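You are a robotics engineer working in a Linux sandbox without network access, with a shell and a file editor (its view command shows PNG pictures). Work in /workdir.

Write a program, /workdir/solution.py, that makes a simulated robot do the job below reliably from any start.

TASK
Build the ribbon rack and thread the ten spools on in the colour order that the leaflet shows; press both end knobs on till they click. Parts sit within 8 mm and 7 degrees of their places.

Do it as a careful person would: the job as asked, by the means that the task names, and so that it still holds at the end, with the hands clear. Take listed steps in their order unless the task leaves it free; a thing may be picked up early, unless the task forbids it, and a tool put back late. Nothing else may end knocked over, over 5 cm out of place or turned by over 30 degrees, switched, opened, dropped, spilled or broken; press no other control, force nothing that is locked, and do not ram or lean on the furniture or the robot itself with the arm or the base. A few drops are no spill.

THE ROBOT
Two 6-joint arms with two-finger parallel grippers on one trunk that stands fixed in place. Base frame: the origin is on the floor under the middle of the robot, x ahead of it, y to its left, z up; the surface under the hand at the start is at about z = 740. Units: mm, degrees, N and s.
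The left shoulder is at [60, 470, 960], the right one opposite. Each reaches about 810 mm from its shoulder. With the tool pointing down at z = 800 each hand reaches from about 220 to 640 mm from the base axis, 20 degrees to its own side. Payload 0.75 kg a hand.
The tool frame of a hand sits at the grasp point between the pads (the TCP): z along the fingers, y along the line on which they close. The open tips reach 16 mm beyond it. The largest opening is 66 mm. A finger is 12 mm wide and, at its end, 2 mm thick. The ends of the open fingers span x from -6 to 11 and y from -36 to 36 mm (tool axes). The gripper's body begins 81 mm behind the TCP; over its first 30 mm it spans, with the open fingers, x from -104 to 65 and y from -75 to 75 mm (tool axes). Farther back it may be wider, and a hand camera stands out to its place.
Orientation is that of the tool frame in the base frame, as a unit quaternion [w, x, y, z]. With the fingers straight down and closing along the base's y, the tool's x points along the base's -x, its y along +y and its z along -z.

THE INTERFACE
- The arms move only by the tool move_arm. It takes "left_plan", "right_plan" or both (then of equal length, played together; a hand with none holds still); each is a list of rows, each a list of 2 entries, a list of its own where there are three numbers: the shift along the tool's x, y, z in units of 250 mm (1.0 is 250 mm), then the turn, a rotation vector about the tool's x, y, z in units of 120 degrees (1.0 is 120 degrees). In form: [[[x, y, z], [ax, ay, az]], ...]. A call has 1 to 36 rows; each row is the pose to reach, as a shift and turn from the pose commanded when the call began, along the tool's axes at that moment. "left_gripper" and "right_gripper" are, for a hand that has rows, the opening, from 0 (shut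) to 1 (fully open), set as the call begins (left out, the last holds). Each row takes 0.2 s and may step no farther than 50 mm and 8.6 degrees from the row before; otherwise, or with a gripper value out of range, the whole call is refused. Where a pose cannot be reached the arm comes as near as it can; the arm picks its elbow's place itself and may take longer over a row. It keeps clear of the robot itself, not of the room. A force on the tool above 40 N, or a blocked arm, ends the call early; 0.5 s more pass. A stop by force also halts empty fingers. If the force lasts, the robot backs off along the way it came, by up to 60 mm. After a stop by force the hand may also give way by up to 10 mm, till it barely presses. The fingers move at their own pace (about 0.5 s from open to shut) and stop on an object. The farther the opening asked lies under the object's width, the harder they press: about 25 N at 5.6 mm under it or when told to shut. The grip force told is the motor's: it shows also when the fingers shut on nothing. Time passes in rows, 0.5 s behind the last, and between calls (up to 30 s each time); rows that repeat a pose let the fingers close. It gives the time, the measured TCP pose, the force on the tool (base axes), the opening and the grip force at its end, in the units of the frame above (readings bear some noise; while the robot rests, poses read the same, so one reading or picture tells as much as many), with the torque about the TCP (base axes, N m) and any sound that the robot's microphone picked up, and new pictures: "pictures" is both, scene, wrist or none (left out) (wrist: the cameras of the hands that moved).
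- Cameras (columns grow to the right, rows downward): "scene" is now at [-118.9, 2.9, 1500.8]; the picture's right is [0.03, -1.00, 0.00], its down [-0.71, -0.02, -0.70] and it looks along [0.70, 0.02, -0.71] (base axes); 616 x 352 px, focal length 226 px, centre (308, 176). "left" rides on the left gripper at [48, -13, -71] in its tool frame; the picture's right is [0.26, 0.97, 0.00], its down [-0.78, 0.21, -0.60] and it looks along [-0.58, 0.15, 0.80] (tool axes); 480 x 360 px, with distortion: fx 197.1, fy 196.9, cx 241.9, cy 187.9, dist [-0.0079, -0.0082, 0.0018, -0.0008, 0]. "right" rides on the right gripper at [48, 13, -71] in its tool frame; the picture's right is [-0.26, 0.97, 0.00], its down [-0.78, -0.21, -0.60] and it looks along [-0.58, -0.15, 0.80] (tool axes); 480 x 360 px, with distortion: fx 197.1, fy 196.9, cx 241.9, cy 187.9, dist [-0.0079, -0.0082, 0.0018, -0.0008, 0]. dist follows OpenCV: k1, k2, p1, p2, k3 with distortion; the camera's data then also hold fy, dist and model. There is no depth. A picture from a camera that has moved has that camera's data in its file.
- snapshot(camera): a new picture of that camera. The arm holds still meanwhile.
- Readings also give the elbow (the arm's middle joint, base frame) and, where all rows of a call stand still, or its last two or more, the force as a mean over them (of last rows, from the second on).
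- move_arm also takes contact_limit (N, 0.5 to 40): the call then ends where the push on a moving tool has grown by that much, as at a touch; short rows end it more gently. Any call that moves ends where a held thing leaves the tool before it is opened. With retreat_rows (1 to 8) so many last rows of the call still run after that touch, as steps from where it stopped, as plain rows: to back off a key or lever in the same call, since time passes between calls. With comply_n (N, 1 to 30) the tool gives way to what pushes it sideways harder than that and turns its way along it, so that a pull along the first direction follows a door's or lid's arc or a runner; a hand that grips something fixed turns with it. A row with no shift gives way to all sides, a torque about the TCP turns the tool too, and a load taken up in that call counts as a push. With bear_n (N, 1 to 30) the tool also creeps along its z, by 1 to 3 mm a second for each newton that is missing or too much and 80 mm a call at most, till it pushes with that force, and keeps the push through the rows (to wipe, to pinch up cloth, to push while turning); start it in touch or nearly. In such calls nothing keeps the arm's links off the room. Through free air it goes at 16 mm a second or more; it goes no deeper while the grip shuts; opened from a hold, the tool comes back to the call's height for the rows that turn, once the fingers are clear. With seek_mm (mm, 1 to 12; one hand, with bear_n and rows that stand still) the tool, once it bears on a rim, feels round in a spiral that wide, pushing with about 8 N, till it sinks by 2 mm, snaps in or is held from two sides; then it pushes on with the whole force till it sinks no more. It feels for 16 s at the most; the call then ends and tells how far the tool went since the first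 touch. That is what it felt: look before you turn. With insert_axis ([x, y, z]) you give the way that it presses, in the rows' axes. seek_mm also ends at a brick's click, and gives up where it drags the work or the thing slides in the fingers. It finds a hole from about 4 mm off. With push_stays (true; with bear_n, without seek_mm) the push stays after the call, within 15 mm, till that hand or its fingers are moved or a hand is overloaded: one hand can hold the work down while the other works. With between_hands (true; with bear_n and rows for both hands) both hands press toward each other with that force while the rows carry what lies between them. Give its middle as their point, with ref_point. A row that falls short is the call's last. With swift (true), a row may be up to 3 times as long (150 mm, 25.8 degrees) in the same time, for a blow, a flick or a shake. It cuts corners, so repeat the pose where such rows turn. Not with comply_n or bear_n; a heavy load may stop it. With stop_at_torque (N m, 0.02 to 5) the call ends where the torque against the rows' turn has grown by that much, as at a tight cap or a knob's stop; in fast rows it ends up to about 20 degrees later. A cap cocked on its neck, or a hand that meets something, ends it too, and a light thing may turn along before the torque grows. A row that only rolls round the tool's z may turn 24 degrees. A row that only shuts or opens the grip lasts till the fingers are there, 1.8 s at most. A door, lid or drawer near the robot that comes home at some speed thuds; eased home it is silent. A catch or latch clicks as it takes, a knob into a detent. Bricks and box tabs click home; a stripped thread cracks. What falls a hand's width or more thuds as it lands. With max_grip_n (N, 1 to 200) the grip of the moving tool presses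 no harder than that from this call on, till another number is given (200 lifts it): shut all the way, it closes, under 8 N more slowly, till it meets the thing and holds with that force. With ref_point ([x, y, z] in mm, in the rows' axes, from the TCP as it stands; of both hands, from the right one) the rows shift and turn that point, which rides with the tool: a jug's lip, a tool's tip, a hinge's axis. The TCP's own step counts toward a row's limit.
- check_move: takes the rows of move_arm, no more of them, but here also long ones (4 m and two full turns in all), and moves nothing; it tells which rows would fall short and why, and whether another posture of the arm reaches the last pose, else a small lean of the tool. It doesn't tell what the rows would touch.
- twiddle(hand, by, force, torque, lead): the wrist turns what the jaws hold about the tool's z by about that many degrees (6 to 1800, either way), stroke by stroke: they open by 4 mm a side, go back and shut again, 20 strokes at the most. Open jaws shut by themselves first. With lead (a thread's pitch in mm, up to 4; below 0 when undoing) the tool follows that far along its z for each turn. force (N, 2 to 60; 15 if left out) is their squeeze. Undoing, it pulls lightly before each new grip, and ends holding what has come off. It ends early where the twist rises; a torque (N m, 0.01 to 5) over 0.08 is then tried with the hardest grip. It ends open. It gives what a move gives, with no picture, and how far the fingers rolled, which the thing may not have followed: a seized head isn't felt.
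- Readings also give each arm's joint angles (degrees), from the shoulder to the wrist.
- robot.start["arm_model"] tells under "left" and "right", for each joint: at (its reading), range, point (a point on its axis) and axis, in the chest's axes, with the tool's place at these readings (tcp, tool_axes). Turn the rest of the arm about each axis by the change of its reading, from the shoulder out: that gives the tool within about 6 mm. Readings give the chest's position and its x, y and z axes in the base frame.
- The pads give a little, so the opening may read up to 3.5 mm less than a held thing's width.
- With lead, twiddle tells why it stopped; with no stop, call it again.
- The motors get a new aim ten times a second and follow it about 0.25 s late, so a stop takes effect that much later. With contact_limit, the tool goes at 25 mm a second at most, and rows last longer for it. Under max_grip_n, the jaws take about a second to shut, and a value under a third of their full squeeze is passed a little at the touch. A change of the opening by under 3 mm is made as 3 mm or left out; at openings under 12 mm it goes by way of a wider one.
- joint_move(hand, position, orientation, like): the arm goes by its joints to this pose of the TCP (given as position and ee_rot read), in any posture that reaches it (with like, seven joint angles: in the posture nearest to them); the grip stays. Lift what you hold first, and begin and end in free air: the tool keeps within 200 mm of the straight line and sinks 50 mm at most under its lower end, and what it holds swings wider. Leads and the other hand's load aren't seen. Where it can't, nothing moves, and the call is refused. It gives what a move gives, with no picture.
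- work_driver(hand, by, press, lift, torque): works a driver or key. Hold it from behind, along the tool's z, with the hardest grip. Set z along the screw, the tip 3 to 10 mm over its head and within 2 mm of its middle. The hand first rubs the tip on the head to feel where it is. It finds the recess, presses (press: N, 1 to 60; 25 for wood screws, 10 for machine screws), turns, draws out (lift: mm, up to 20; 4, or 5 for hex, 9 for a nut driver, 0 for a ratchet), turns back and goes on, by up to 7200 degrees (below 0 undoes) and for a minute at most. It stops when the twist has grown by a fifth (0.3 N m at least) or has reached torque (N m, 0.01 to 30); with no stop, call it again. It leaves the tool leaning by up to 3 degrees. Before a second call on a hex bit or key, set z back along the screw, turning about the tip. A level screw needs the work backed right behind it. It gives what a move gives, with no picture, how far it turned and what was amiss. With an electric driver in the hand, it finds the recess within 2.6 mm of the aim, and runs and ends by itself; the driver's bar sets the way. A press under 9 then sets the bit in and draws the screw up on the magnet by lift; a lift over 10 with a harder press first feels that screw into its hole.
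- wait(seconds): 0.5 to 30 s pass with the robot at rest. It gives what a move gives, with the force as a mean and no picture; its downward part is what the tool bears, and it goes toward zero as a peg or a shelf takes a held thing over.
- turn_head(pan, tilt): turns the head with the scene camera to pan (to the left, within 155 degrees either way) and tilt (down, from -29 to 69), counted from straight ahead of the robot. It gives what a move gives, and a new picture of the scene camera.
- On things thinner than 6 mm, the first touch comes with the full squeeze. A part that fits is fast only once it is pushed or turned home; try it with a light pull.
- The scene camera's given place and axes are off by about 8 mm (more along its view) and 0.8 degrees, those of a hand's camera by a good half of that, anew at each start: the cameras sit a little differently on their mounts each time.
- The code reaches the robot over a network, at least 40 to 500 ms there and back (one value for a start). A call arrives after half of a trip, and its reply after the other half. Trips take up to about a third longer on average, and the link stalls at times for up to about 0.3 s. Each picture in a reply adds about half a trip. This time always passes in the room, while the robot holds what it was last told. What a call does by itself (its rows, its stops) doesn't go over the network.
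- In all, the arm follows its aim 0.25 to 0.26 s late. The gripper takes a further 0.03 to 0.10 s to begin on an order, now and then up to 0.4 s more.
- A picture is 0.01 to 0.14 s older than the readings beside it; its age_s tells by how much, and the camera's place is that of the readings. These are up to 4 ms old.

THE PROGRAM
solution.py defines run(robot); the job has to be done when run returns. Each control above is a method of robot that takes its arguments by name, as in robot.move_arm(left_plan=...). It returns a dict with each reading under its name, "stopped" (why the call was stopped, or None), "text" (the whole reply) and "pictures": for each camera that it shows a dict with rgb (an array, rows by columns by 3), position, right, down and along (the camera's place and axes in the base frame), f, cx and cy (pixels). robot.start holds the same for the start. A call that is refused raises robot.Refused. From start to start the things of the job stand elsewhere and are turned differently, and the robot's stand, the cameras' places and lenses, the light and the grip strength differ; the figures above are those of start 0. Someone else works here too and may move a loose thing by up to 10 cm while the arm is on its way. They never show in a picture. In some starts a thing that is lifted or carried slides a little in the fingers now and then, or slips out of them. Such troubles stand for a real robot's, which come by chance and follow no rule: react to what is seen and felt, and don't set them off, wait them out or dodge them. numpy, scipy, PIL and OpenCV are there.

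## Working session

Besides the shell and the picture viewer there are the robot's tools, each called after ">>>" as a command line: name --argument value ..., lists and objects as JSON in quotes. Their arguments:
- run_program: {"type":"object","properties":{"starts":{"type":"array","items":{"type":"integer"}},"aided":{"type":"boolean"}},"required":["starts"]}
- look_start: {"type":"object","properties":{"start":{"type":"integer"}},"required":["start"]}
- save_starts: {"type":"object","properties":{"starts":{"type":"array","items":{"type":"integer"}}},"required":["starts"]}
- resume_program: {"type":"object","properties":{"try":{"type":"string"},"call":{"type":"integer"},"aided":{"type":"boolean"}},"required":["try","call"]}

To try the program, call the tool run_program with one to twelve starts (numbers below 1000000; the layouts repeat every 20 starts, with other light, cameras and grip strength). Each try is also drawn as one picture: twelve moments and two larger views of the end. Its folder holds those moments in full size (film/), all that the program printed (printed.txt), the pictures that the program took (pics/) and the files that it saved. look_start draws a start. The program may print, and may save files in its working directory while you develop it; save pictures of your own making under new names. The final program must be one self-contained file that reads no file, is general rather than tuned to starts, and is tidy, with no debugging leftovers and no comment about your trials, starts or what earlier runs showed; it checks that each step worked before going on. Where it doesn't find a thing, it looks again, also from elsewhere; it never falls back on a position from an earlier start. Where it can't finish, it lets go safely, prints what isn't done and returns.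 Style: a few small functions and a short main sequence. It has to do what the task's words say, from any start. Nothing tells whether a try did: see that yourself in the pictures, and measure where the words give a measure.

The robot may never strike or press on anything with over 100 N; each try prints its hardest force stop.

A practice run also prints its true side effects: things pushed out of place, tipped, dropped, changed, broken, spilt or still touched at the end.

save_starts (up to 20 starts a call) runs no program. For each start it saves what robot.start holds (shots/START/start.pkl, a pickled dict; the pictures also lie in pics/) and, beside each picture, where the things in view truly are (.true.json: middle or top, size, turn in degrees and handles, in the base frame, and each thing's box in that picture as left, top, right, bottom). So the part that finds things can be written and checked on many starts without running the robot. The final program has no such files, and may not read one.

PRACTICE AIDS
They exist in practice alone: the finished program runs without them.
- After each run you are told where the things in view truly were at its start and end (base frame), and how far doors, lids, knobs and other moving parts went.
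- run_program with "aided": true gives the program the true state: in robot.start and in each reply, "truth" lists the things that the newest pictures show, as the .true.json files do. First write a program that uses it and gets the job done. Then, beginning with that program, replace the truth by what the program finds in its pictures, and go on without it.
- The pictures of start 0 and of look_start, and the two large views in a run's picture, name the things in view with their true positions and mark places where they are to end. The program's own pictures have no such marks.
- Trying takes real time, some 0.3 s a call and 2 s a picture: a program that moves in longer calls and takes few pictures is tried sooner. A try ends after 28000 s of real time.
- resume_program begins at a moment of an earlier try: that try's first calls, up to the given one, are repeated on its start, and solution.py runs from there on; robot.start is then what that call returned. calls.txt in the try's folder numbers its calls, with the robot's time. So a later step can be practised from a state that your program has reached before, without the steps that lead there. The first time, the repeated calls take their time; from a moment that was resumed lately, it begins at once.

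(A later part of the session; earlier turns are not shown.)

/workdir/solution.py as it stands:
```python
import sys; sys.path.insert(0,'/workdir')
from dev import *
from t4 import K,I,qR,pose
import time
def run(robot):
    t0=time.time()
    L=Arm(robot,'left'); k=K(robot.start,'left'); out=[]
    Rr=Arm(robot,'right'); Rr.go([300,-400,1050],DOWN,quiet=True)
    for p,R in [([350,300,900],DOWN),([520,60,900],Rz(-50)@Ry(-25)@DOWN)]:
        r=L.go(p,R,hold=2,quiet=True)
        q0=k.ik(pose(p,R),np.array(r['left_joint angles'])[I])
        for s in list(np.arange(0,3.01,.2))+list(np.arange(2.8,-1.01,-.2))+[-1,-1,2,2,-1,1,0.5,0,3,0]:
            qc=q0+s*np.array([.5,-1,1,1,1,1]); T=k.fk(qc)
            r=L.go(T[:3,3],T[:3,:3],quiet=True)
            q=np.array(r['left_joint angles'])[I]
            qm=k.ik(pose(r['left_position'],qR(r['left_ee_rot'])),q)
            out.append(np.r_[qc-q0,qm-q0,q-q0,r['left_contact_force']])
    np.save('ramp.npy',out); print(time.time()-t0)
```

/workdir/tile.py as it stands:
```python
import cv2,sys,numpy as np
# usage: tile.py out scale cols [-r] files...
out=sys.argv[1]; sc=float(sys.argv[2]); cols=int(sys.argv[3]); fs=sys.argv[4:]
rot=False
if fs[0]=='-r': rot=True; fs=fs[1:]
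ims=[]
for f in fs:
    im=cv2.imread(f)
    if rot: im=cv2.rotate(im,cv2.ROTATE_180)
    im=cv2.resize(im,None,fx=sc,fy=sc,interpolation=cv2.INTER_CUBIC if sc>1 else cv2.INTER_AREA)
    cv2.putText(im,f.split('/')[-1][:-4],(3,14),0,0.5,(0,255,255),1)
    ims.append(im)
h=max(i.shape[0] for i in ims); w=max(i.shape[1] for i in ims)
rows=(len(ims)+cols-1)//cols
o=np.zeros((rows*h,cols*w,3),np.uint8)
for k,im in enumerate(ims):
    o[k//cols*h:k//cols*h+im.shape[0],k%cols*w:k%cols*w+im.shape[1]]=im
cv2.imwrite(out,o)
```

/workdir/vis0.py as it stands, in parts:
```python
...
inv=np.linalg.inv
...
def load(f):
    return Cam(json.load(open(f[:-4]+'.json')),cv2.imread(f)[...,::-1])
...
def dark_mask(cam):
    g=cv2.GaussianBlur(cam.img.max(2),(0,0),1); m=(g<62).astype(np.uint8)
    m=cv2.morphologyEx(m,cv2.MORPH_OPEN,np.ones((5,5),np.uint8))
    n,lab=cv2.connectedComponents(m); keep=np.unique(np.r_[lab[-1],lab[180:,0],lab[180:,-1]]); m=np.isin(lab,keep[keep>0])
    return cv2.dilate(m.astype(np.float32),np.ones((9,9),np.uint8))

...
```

View /workdir/view/a.png

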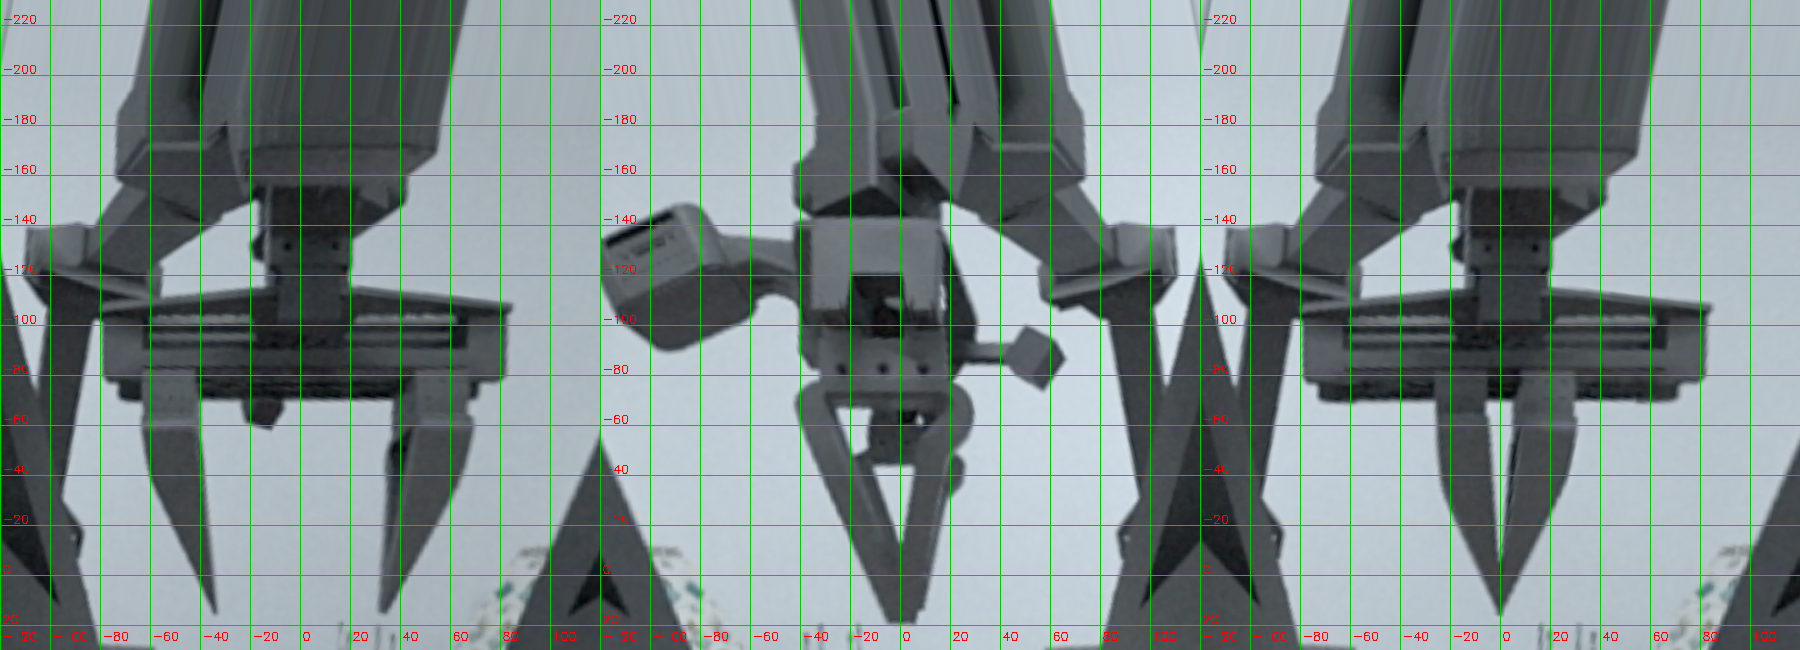

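```bash
cd /workdir
mkdir -p src; cat > src/a_shapes.py <<'EOF'
"""Builds the ribbon rack of the leaflet with two arms.

The kit, its parts and both arms form one tree of frames. A Kalman filter fits the edges of their
models to the hand cameras' pictures, which also calibrates the arms. A planner picks hand and grasp
for each part, and each step is checked in new pictures. Units are mm, degrees and N.
"""
import itertools

import cv2
import numpy as np
from numpy.linalg import inv, norm
from scipy.spatial import ConvexHull
from scipy.spatial.transform import Rotation

# ---------------------------------------------------------------- poses

X, Y, Z = np.eye(3)


def pose(place=(0, 0, 0), turn=(0, 0, 0)):
    """4 x 4 pose(s) from place(s) and rotation vector(s)."""
    place, turn = np.broadcast_arrays(np.asarray(place, float), np.asarray(turn, float))
    T = np.zeros(place.shape[:-1] + (4, 4))
    matrices = Rotation.from_rotvec(np.radians(turn).reshape(-1, 3)).as_matrix()
    T[..., :3, :3] = matrices.reshape(place.shape + (3,))
    T[..., :3, 3] = place
    T[..., 3, 3] = 1
    return T


def turned(axis, angles):
    return pose(turn=np.multiply.outer(angles, axis))


def placed(T, points):
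    return points @ np.swapaxes(T[..., :3, :3], -1, -2) + T[..., None, :3, 3]


def gap(A, B):
    """Shift and turn from B to A, along the axes of B."""
    D = inv(B) @ A
    return np.r_[D[:3, 3], Rotation.from_matrix(D[:3, :3]).as_rotvec(degrees=True)]


def unit(v):
    return v / np.maximum(norm(v, axis=-1, keepdims=True), 1e-9)


def angle(a, b):
    return np.degrees(np.arccos(np.clip(np.sum(unit(a) * unit(b), -1), -1, 1)))


def twists(T):
    """The world twists (6 x 6, mm and rad) of unit shifts and turns along a frame's own axes."""
    R, spin = T[:3, :3], np.radians(T[:3, :3])
    return np.block([[R, np.cross(T[:3, 3], spin.T).T], [np.zeros((3, 3)), spin]])


# ---------------------------------------------------------------- shapes

# Each paint: mean and spread of log(red / green), log(blue / green) and log brightness.
PAINTS = {
    "any": (0, 0, 0, 9, 9, 9),
    "mat": (.09, .22, 0, .035, .06, .45),
    "wood": (.22, -.30, .1, .06, .11, .6),
    "slot": (.28, -.32, -.3, .07, .11, .6),
    "white": (.02, -.02, .45, .04, .06, .45),
    "hole": (0, 0, -.6, .2, .2, .8),
    "steel": (.01, .03, .3, .05, .09, .6),
    "brown": (.29, -.18, -.5, .08, .11, .45),
    "card": (.02, -.01, .2, .07, .08, .6),
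    "hand": (0, 0, -1.1, .12, .12, .5),
    "red": (.9, 0, -.5, .35, .15, .6),
    "orange": (.55, -.6, -.1, .15, .25, .6),
    "yellow": (.12, -.9, -.1, .08, .3, .6),
    "green": (-.6, -.5, -.4, .25, .2, .6),
    "teal": (-.7, .03, -.3, .3, .08, .6),
    "blue": (-.4, .6, -.2, .22, .2, .6),
    "purple": (.35, .65, -.5, .15, .2, .6),
    "pink": (.42, .25, .2, .12, .1, .6),
    "grey": (-.01, .03, .1, .05, .06, .5),
    "black": (0, .03, -1.1, .1, .1, .45),
}
PAINT = {name: k for k, name in enumerate(PAINTS)}
PAINT_MEAN, PAINT_SPREAD = np.hsplit(np.array(list(PAINTS.values()), float), 2)


class Block:
    """A convex polyhedron. Its edges carry a sample every `pitch` mm, or none."""

    def __init__(self, paint, corners, pitch=4):
        self.paint, self.corners = PAINT[paint], np.array(corners, float)
        hull = ConvexHull(self.corners)
        self.planes = np.unique(hull.equations.round(6), axis=0)
        self.points, self.tangents = np.zeros((2, 0, 3))
        for face, others in enumerate(hull.neighbors if pitch else []):
            for k, other in enumerate(others):
                if face < other and hull.equations[face, :3] @ hull.equations[other, :3] < .95:
                    a, b = self.corners[np.delete(hull.simplices[face], k)]
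                    count = int(norm(b - a) / pitch) + 1
                    along = (np.arange(count)[:, None] + .5) / count
                    self.points = np.vstack([self.points, a + along * (b - a)])
                    self.tangents = np.vstack([self.tangents, [unit(b - a)] * count])

    def edges(self, eye):
        return self.points, self.tangents

    def hit(self, eye, rays):
        """How far each ray goes to this shape, and which face it meets."""
        slope = rays @ self.planes[:, :3].T + 1e-12
        reach = -(self.planes[:, :3] @ eye + self.planes[:, 3]) / slope
        entries = np.where(slope < 0, reach, -np.inf)
        enter, leave = entries.max(1), np.where(slope > 0, reach, np.inf).min(1)
        return np.where((enter > 0) & (enter < leave), enter, np.inf), entries.argmax(1)

    def distance(self, points):
        return (points @ self.planes[:, :3].T + self.planes[:, 3]).max(-1)


class Drum:
    """A cylinder whose axis runs along y."""

    def __init__(self, paint, radius, ends, x=0., z=0.):
        self.paint, self.radius, self.ends, self.axis = PAINT[paint], radius, ends, np.array([x, 0, z])
        ring = turned(Y, np.linspace(0, 360, int(12 + radius), endpoint=False))[:, :3, 0]
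        self.corners = np.vstack([self.axis + radius * ring + y * Y for y in ends])
        self.tangents = np.tile(np.cross(ring, Y), (2, 1))
        self.stations = np.linspace(*ends, int((ends[1] - ends[0]) / 3) + 2)[1:-1, None] * Y

    def edges(self, eye):
        out = (eye - self.axis) * (1, 0, 1)
        lean = min(self.radius / norm(out), 1)
        sides = [unit(out) * lean + np.cross(unit(out), Y) * s * np.sqrt(1 - lean ** 2) for s in (1, -1)]
        points = np.vstack([self.corners] + [self.axis + self.radius * s + self.stations for s in sides])
        return points, np.vstack([self.tangents, np.tile(Y, (2 * len(self.stations), 1))])

    def hit(self, eye, rays):
        flat, start = rays[:, ::2], (eye - self.axis)[::2]
        square = (flat ** 2).sum(1) + 1e-12
        middle = -(flat @ start) / square
        half = middle ** 2 - (start @ start - self.radius ** 2) / square
        chord = np.sqrt(np.maximum(half, 0))
        caps = np.sort((np.array(self.ends) - eye[1]) / (rays[:, 1:2] + 1e-12), 1)
        enter, leave = np.maximum(middle - chord, caps[:, 0]), np.minimum(middle + chord, caps[:, 1])
        return np.where((half > 0) & (enter > 0) & (enter < leave), enter, np.inf), enter == caps[:, 0]

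    def distance(self, points):
        out = norm((points - self.axis)[..., ::2], axis=-1) - self.radius
        return np.maximum(out, np.maximum(self.ends[0] - points[..., 1], points[..., 1] - self.ends[1]))


def box(paint, x, y, z, pitch=4):
    return Block(paint, list(itertools.product(x, y, z)), pitch)


def around(middle, half):
    return middle - half, middle + half


def loft(paint, sections, pitch=None):
    """A block through rectangles, each given as (z, x range, y range)."""
    return Block(paint, [(x, y, z) for z, xs, ys in sections for x in xs for y in ys], pitch)


# ---------------------------------------------------------------- the kit

# The kit's frame lies on the mat under the middle of the slot; y runs along the rods to their heads.
TABLE_HEIGHT, MAT_THICKNESS = 740, 9
MAT = (-224.8, 134.2), (-351, 212.6)
BASE, BASE_TOP = ((-83.8, 83.8), (-152.9, 34.8)), 27.4
SLOT, SLOT_FLOOR = (around(0, 70.55), around(0, 21.35)), 8
SPOOL_RAILS = {-170: (-337, -189.2), -87: (-337, -189.2), -4: (-337, -245), 79: (-337, -245)}
ROD_RESTS = [(x, y) for x in (-133.4, -189.4) for y in (-104.2, -1)]
HOLES, HOLE_HEIGHT, UPRIGHT_HALF = (-43, 43), 69.2, 21
ROD_LENGTH, HEAD_LENGTH, SPOOL_WIDTH = 169.7, 19, 20

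# The leaflet's colours, from the upright outward: on the near rod and on the far rod.
COLOUR_ORDER = [("red", "blue"), ("orange", "purple"), ("yellow", "pink"), ("green", "grey"), ("teal", "black")]

# Where the kit's rails hold each part, which is where it is looked for first.
SPOOL_HOMES = {"green": (-170, -319), "black": (-170, -263), "orange": (-170, -207), "purple": (-87, -319),
               "teal": (-87, -263), "grey": (-87, -207), "yellow": (-4, -319), "blue": (-4, -263),
               "red": (79, -319), "pink": (79, -263)}
ROD_HOMES = [(-133.4, 21.3, 18), (-189.4, 21.3, 18)]
KNOB_HOMES = [(-150.2, 109.2, 11.9), (-150.2, 172.2, 11.9)]
UPRIGHT_HOME, TIE_HOME = (4.8, 93.2, 0), (4.8, 176, 16)


def kit_shapes():
    shapes = [box("mat", *MAT, (-.1, 0), 6), box("wood", *BASE, (0, BASE_TOP)),
              box("slot", *SLOT, around(BASE_TOP, .02))]
    for side in (1, -1):
        shapes += [box("wood", around(x + side * 18.6, 2.9), y, (0, 5.2)) for x, y in SPOOL_RAILS.items()]
        shapes += [box("wood", around(x + side * 8.85, 3.45), around(y, 4.8), (0, 17.8)) for x, y in ROD_RESTS]
        shapes += [box("wood", around(KNOB_HOMES[0][0] + side * 12.55, 2.85), (86, 195.6), (0, 4)),
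                   box("wood", around(TIE_HOME[0], 25), around(TIE_HOME[1] + side * 7.55, 2.95), (0, 7.9))]
    return shapes


def upright_shapes():
    return [box("white", around(0, 69.9), around(0, 20.9), (0, 96.9))] + [
        Drum("hole", 6.2, around(0, 20.92), x, HOLE_HEIGHT) for x in HOLES]


def tie_shapes():
    return [box("white", around(0, 60), around(0, 3.8), around(0, 15.9))] + [
        Drum("hole", 7.3, around(0, 3.82), x) for x in HOLES]


def rod_shapes():
    return [Drum("steel", 5.5, (-167.7, 0)), Drum("brown", 11.9, (0, 16.8))]


def knob_shapes():
    return [Drum("brown", 11.9, (-7.7, 9.8)), Drum("hole", 7, (7, 9.82))]


def spool_shapes(colour):
    return [Drum(colour, 22.7, around(0, 8.5)), Drum("card", 24, (-10.1, -8.5)), Drum("card", 24, (8.5, 10.1)),
            Drum(colour, 19.9, around(0, 10.12)), Drum("card", 12, around(0, 10.14)),
            Drum("hole", 8.8, around(0, 10.16))]


# A finger's cross-sections in the tool frame, with y counted outward from its pad.
FINGER = [(16, (-4, 7), (0, 2)), (-20, (-17, 18), (1, 15)), (-55, (-30, 28), (4, 23)), (-81, (-25, 25), (4, 23))]


def finger_shapes(side):
    sections = [(z, x, np.multiply(y, side)) for z, x, y in FINGER]
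    return [loft("hand", sections[:2], 2), loft("hand", sections[1:])]


def palm_shapes():
    return [box("hand", (-36, 22), around(0, 75), (-110, -81), None),
            box("hand", (-38, 30), around(0, 30), (-225, -110), None),
            box("hand", (-115, -58), around(0, 22), (-148, -88), None),
            box("hand", (40, 66), around(0, 23), (-100, -76), None)]
EOF
cat > t7.py <<'EOF'
# finger silhouettes from all starts
import numpy as np,cv2,pickle
from vis0 import *
ims=[]
for side in ('left','right'):
    acc=0
    for i in range(20):
        im=cv2.imread(f'shots/{i}/pics/000_{side}.png'); acc=acc+(dark_mask(load(f'shots/{i}/pics/000_{side}.png'))>0)*(im.max(2)<65)/20
    ims.append(cv2.resize((acc*255).astype(np.uint8),None,fx=2,fy=2))
cv2.imwrite('view/a.png',np.hstack(ims))
import glob
for i in range(0,20,3):
    S=pickle.load(open(f'shots/{i}/start.pkl','rb')); print([(S['pictures'][c]['f'],S['pictures'][c]['cx'],S['pictures'][c].get('dist')) for c in ('left','right')],S['left_opening'])
EOF
python3 t7.py; python3 tile.py view/b.png 0.75 5 -r $(for i in $(seq 0 19); do cp shots/$i/pics/000_left.png view/L$i.png; echo view/L$i.png; done)
```

```text
[(197.1, 241.9, array([-0.01, -0.01,  0.  , -0.  ,  0.  ])), (197.1, 241.9, array([-0.01, -0.01,  0.  , -0.  ,  0.  ]))] 66.1
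[(197.1, 241.9, array([-0.01, -0.01,  0.  , -0.  ,  0.  ])), (197.1, 241.9, array([-0.01, -0.01,  0.  , -0.  ,  0.  ]))] 66.0
[(197.1, 241.9, array([-0.01, -0.01,  0.  , -0.  ,  0.  ])), (197.1, 241.9, array([-0.01, -0.01,  0.  , -0.  ,  0.  ]))] 66.0
[(197.1, 241.9, array([-0.01, -0.01,  0.  , -0.  ,  0.  ])), (197.1, 241.9, array([-0.01, -0.01,  0.  , -0.  ,  0.  ]))] 66.0
[(197.1, 241.9, array([-0.01, -0.01,  0.  , -0.  ,  0.  ])), (197.1, 241.9, array([-0.01, -0.01,  0.  , -0.  ,  0.  ]))] 66.1
[(197.1, 241.9, array([-0.01, -0.01,  0.  , -0.  ,  0.  ])), (197.1, 241.9, array([-0.01, -0.01,  0.  , -0.  ,  0.  ]))] 65.9
[(197.1, 241.9, array([-0.01, -0.01,  0.  , -0.  ,  0.  ])), (197.1, 241.9, array([-0.01, -0.01,  0.  , -0.  ,  0.  ]))] 66.1
```

View /workdir/view/b.png

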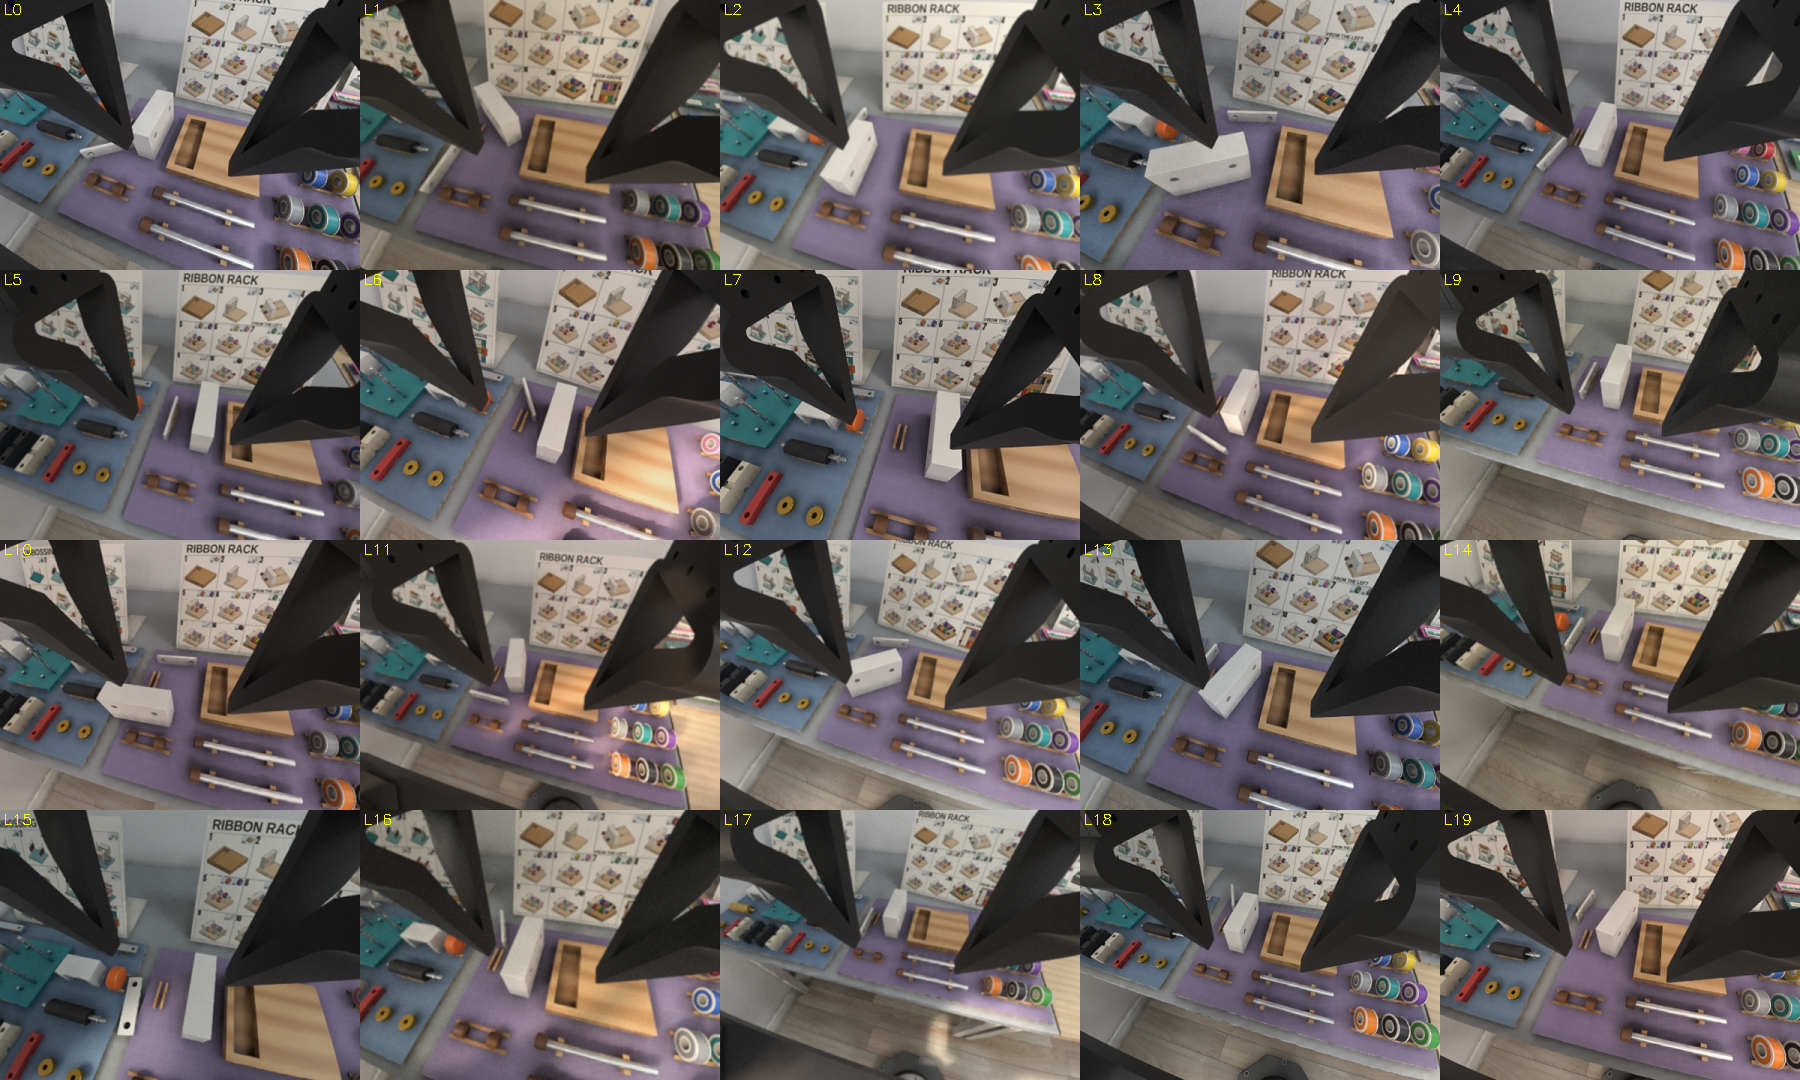

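```bash
cd /workdir && ls -la . src runs && cat src/a_shapes.py
```

```text
.:
total 192
drwxr-xr-x  9 agent agent  4096 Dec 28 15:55 .
drwxr-xr-x 22 root  root   4096 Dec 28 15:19 ..
drwxr-xr-x  2 agent agent  4096 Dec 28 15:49 __pycache__
-rw-r--r--  1 agent agent 35963 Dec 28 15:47 armdata.pkl
-rw-r--r--  1 agent agent 18373 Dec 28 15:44 ba.pkl
-rw-r--r--  1 agent agent  1315 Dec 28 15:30 base0.py
-rw-r--r--  1 agent agent  1842 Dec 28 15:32 dev.py
drwxr-xr-x  2 agent agent  4096 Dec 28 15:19 pics
-rw-r--r--  1 agent agent   842 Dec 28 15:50 plot.py
-rw-r--r--  1 agent agent  2025 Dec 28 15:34 pnp0.py
-rw-r--r--  1 agent agent 19914 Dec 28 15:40 poses0.pkl
drwxr-xr-x 11 agent agent  4096 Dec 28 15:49 runs
drwxr-xr-x 22 agent agent  4096 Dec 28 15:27 shots
-rw-r--r--  1 agent agent   884 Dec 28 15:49 solution.py
drwxr-xr-x  2 agent agent  4096 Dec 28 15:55 src
drwxr-xr-x  3 agent agent  4096 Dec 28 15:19 start0
-rw-r--r--  1 agent agent   595 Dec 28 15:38 t1.py
-rw-r--r--  1 agent agent   859 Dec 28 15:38 t2.py
-rw-r--r--  1 agent agent  7200 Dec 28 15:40 t2.txt
-rw-r--r--  1 agent agent  1620 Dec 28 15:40 t3.py
-rw-r--r--  1 agent agent  2086 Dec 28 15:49 t4.py
-rw-r--r--  1 agent agent  1261 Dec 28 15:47 t5.py
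-rw-r--r--  1 agent agent  1278 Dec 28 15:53 t6.py
-rw-r--r--  1 agent agent   624 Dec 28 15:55 t7.py
-rw-r--r--  1 agent agent   719 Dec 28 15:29 tile.py
drwxr-xr-x  2 agent agent  4096 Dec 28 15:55 view
-rw-r--r--  1 agent agent 13003 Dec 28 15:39 vis0.py

runs:
total 44
drwxr-xr-x 11 agent agent 4096 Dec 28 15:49 .
drwxr-xr-x  9 agent agent 4096 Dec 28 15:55 ..
drwxr-xr-x  3 agent agent 4096 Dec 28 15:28 002_start1
drwxr-xr-x  4 agent agent 4096 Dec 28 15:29 003_start0
drwxr-xr-x  4 agent agent 4096 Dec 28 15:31 004_start0
drwxr-xr-x  4 agent agent 4096 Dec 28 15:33 005_start0
drwxr-xr-x  4 agent agent 4096 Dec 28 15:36 006_start0
drwxr-xr-x  4 agent agent 4096 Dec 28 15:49 007_start0
drwxr-xr-x  4 agent agent 4096 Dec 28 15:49 007_start20
drwxr-xr-x  4 agent agent 4096 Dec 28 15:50 008_start0
drwxr-xr-x  4 agent agent 4096 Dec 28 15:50 008_start20

src:
total 20
drwxr-xr-x 2 agent agent  4096 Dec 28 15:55 .
drwxr-xr-x 9 agent agent  4096 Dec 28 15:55 ..
-rw-r--r-- 1 agent agent 10172 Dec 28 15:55 a_shapes.py
"""Builds the ribbon rack of the leaflet with two arms.

The kit, its parts and both arms form one tree of frames. A Kalman filter fits the edges of their
models to the hand cameras' pictures, which also calibrates the arms. A planner picks hand and grasp
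for each part, and each step is checked in new pictures. Units are mm, degrees and N.
"""
import itertools

import cv2
import numpy as np
from numpy.linalg import inv, norm
from scipy.spatial import ConvexHull
from scipy.spatial.transform import Rotation

# ---------------------------------------------------------------- poses

X, Y, Z = np.eye(3)


def pose(place=(0, 0, 0), turn=(0, 0, 0)):
    """4 x 4 pose(s) from place(s) and rotation vector(s)."""
    place, turn = np.broadcast_arrays(np.asarray(place, float), np.asarray(turn, float))
    T = np.zeros(place.shape[:-1] + (4, 4))
    matrices = Rotation.from_rotvec(np.radians(turn).reshape(-1, 3)).as_matrix()
    T[..., :3, :3] = matrices.reshape(place.shape + (3,))
    T[..., :3, 3] = place
    T[..., 3, 3] = 1
    return T


def turned(axis, angles):
    return pose(turn=np.multiply.outer(angles, axis))


def placed(T, points):
    return points @ np.swapaxes(T[..., :3, :3], -1, -2) + T[..., None, :3, 3]


def gap(A, B):
    """Shift and turn from B to A, along the axes of B."""
    D = inv(B) @ A
    return np.r_[D[:3, 3], Rotation.from_matrix(D[:3, :3]).as_rotvec(degrees=True)]


def unit(v):
    return v / np.maximum(norm(v, axis=-1, keepdims=True), 1e-9)


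def angle(a, b):
    return np.degrees(np.arccos(np.clip(np.sum(unit(a) * unit(b), -1), -1, 1)))


def twists(T):
    """The world twists (6 x 6, mm and rad) of unit shifts and turns along a frame's own axes."""
    R, spin = T[:3, :3], np.radians(T[:3, :3])
    return np.block([[R, np.cross(T[:3, 3], spin.T).T], [np.zeros((3, 3)), spin]])


# ---------------------------------------------------------------- shapes

# Each paint: mean and spread of log(red / green), log(blue / green) and log brightness.
PAINTS = {
    "any": (0, 0, 0, 9, 9, 9),
    "mat": (.09, .22, 0, .035, .06, .45),
    "wood": (.22, -.30, .1, .06, .11, .6),
    "slot": (.28, -.32, -.3, .07, .11, .6),
    "white": (.02, -.02, .45, .04, .06, .45),
    "hole": (0, 0, -.6, .2, .2, .8),
    "steel": (.01, .03, .3, .05, .09, .6),
    "brown": (.29, -.18, -.5, .08, .11, .45),
    "card": (.02, -.01, .2, .07, .08, .6),
    "hand": (0, 0, -1.1, .12, .12, .5),
    "red": (.9, 0, -.5, .35, .15, .6),
    "orange": (.55, -.6, -.1, .15, .25, .6),
    "yellow": (.12, -.9, -.1, .08, .3, .6),
    "green": (-.6, -.5, -.4, .25, .2, .6),
    "teal": (-.7, .03, -.3, .3, .08, .6),
    "blue": (-.4, .6, -.2, .22, .2, .6),
    "purple": (.35, .65, -.5, .15, .2, .6),
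    "pink": (.42, .25, .2, .12, .1, .6),
    "grey": (-.01, .03, .1, .05, .06, .5),
    "black": (0, .03, -1.1, .1, .1, .45),
}
PAINT = {name: k for k, name in enumerate(PAINTS)}
PAINT_MEAN, PAINT_SPREAD = np.hsplit(np.array(list(PAINTS.values()), float), 2)


class Block:
    """A convex polyhedron. Its edges carry a sample every `pitch` mm, or none."""

    def __init__(self, paint, corners, pitch=4):
        self.paint, self.corners = PAINT[paint], np.array(corners, float)
        hull = ConvexHull(self.corners)
        self.planes = np.unique(hull.equations.round(6), axis=0)
        self.points, self.tangents = np.zeros((2, 0, 3))
        for face, others in enumerate(hull.neighbors if pitch else []):
            for k, other in enumerate(others):
                if face < other and hull.equations[face, :3] @ hull.equations[other, :3] < .95:
                    a, b = self.corners[np.delete(hull.simplices[face], k)]
                    count = int(norm(b - a) / pitch) + 1
                    along = (np.arange(count)[:, None] + .5) / count
                    self.points = np.vstack([self.points, a + along * (b - a)])
                    self.tangents = np.vstack([self.tangents, [unit(b - a)] * count])

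    def edges(self, eye):
        return self.points, self.tangents

    def hit(self, eye, rays):
        """How far each ray goes to this shape, and which face it meets."""
        slope = rays @ self.planes[:, :3].T + 1e-12
        reach = -(self.planes[:, :3] @ eye + self.planes[:, 3]) / slope
        entries = np.where(slope < 0, reach, -np.inf)
        enter, leave = entries.max(1), np.where(slope > 0, reach, np.inf).min(1)
        return np.where((enter > 0) & (enter < leave), enter, np.inf), entries.argmax(1)

    def distance(self, points):
        return (points @ self.planes[:, :3].T + self.planes[:, 3]).max(-1)


class Drum:
    """A cylinder whose axis runs along y."""

    def __init__(self, paint, radius, ends, x=0., z=0.):
        self.paint, self.radius, self.ends, self.axis = PAINT[paint], radius, ends, np.array([x, 0, z])
        ring = turned(Y, np.linspace(0, 360, int(12 + radius), endpoint=False))[:, :3, 0]
        self.corners = np.vstack([self.axis + radius * ring + y * Y for y in ends])
        self.tangents = np.tile(np.cross(ring, Y), (2, 1))
        self.stations = np.linspace(*ends, int((ends[1] - ends[0]) / 3) + 2)[1:-1, None] * Y

    def edges(self, eye):
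        out = (eye - self.axis) * (1, 0, 1)
        lean = min(self.radius / norm(out), 1)
        sides = [unit(out) * lean + np.cross(unit(out), Y) * s * np.sqrt(1 - lean ** 2) for s in (1, -1)]
        points = np.vstack([self.corners] + [self.axis + self.radius * s + self.stations for s in sides])
        return points, np.vstack([self.tangents, np.tile(Y, (2 * len(self.stations), 1))])

    def hit(self, eye, rays):
        flat, start = rays[:, ::2], (eye - self.axis)[::2]
        square = (flat ** 2).sum(1) + 1e-12
        middle = -(flat @ start) / square
        half = middle ** 2 - (start @ start - self.radius ** 2) / square
        chord = np.sqrt(np.maximum(half, 0))
        caps = np.sort((np.array(self.ends) - eye[1]) / (rays[:, 1:2] + 1e-12), 1)
        enter, leave = np.maximum(middle - chord, caps[:, 0]), np.minimum(middle + chord, caps[:, 1])
        return np.where((half > 0) & (enter > 0) & (enter < leave), enter, np.inf), enter == caps[:, 0]

    def distance(self, points):
        out = norm((points - self.axis)[..., ::2], axis=-1) - self.radius
        return np.maximum(out, np.maximum(self.ends[0] - points[..., 1], points[..., 1] - self.ends[1]))


def box(paint, x, y, z, pitch=4):
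    return Block(paint, list(itertools.product(x, y, z)), pitch)


def around(middle, half):
    return middle - half, middle + half


def loft(paint, sections, pitch=None):
    """A block through rectangles, each given as (z, x range, y range)."""
    return Block(paint, [(x, y, z) for z, xs, ys in sections for x in xs for y in ys], pitch)


# ---------------------------------------------------------------- the kit

# The kit's frame lies on the mat under the middle of the slot; y runs along the rods to their heads.
TABLE_HEIGHT, MAT_THICKNESS = 740, 9
MAT = (-224.8, 134.2), (-351, 212.6)
BASE, BASE_TOP = ((-83.8, 83.8), (-152.9, 34.8)), 27.4
SLOT, SLOT_FLOOR = (around(0, 70.55), around(0, 21.35)), 8
SPOOL_RAILS = {-170: (-337, -189.2), -87: (-337, -189.2), -4: (-337, -245), 79: (-337, -245)}
ROD_RESTS = [(x, y) for x in (-133.4, -189.4) for y in (-104.2, -1)]
HOLES, HOLE_HEIGHT, UPRIGHT_HALF = (-43, 43), 69.2, 21
ROD_LENGTH, HEAD_LENGTH, SPOOL_WIDTH = 169.7, 19, 20

# The leaflet's colours, from the upright outward: on the near rod and on the far rod.
COLOUR_ORDER = [("red", "blue"), ("orange", "purple"), ("yellow", "pink"), ("green", "grey"), ("teal", "black")]

# Where the kit's rails hold each part, which is where it is looked for first.
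SPOOL_HOMES = {"green": (-170, -319), "black": (-170, -263), "orange": (-170, -207), "purple": (-87, -319),
               "teal": (-87, -263), "grey": (-87, -207), "yellow": (-4, -319), "blue": (-4, -263),
               "red": (79, -319), "pink": (79, -263)}
ROD_HOMES = [(-133.4, 21.3, 18), (-189.4, 21.3, 18)]
KNOB_HOMES = [(-150.2, 109.2, 11.9), (-150.2, 172.2, 11.9)]
UPRIGHT_HOME, TIE_HOME = (4.8, 93.2, 0), (4.8, 176, 16)


def kit_shapes():
    shapes = [box("mat", *MAT, (-.1, 0), 6), box("wood", *BASE, (0, BASE_TOP)),
              box("slot", *SLOT, around(BASE_TOP, .02))]
    for side in (1, -1):
        shapes += [box("wood", around(x + side * 18.6, 2.9), y, (0, 5.2)) for x, y in SPOOL_RAILS.items()]
        shapes += [box("wood", around(x + side * 8.85, 3.45), around(y, 4.8), (0, 17.8)) for x, y in ROD_RESTS]
        shapes += [box("wood", around(KNOB_HOMES[0][0] + side * 12.55, 2.85), (86, 195.6), (0, 4)),
                   box("wood", around(TIE_HOME[0], 25), around(TIE_HOME[1] + side * 7.55, 2.95), (0, 7.9))]
    return shapes


def upright_shapes():
    return [box("white", around(0, 69.9), around(0, 20.9), (0, 96.9))] + [
        Drum("hole", 6.2, around(0, 20.92), x, HOLE_HEIGHT) for x in HOLES]


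def tie_shapes():
    return [box("white", around(0, 60), around(0, 3.8), around(0, 15.9))] + [
        Drum("hole", 7.3, around(0, 3.82), x) for x in HOLES]


def rod_shapes():
    return [Drum("steel", 5.5, (-167.7, 0)), Drum("brown", 11.9, (0, 16.8))]


def knob_shapes():
    return [Drum("brown", 11.9, (-7.7, 9.8)), Drum("hole", 7, (7, 9.82))]


def spool_shapes(colour):
    return [Drum(colour, 22.7, around(0, 8.5)), Drum("card", 24, (-10.1, -8.5)), Drum("card", 24, (8.5, 10.1)),
            Drum(colour, 19.9, around(0, 10.12)), Drum("card", 12, around(0, 10.14)),
            Drum("hole", 8.8, around(0, 10.16))]


# A finger's cross-sections in the tool frame, with y counted outward from its pad.
FINGER = [(16, (-4, 7), (0, 2)), (-20, (-17, 18), (1, 15)), (-55, (-30, 28), (4, 23)), (-81, (-25, 25), (4, 23))]


def finger_shapes(side):
    sections = [(z, x, np.multiply(y, side)) for z, x, y in FINGER]
    return [loft("hand", sections[:2], 2), loft("hand", sections[1:])]


def palm_shapes():
    return [box("hand", (-36, 22), around(0, 75), (-110, -81), None),
            box("hand", (-38, 30), around(0, 30), (-225, -110), None),
            box("hand", (-115, -58), around(0, 22), (-148, -88), None),
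            box("hand", (40, 66), around(0, 23), (-100, -76), None)]
```

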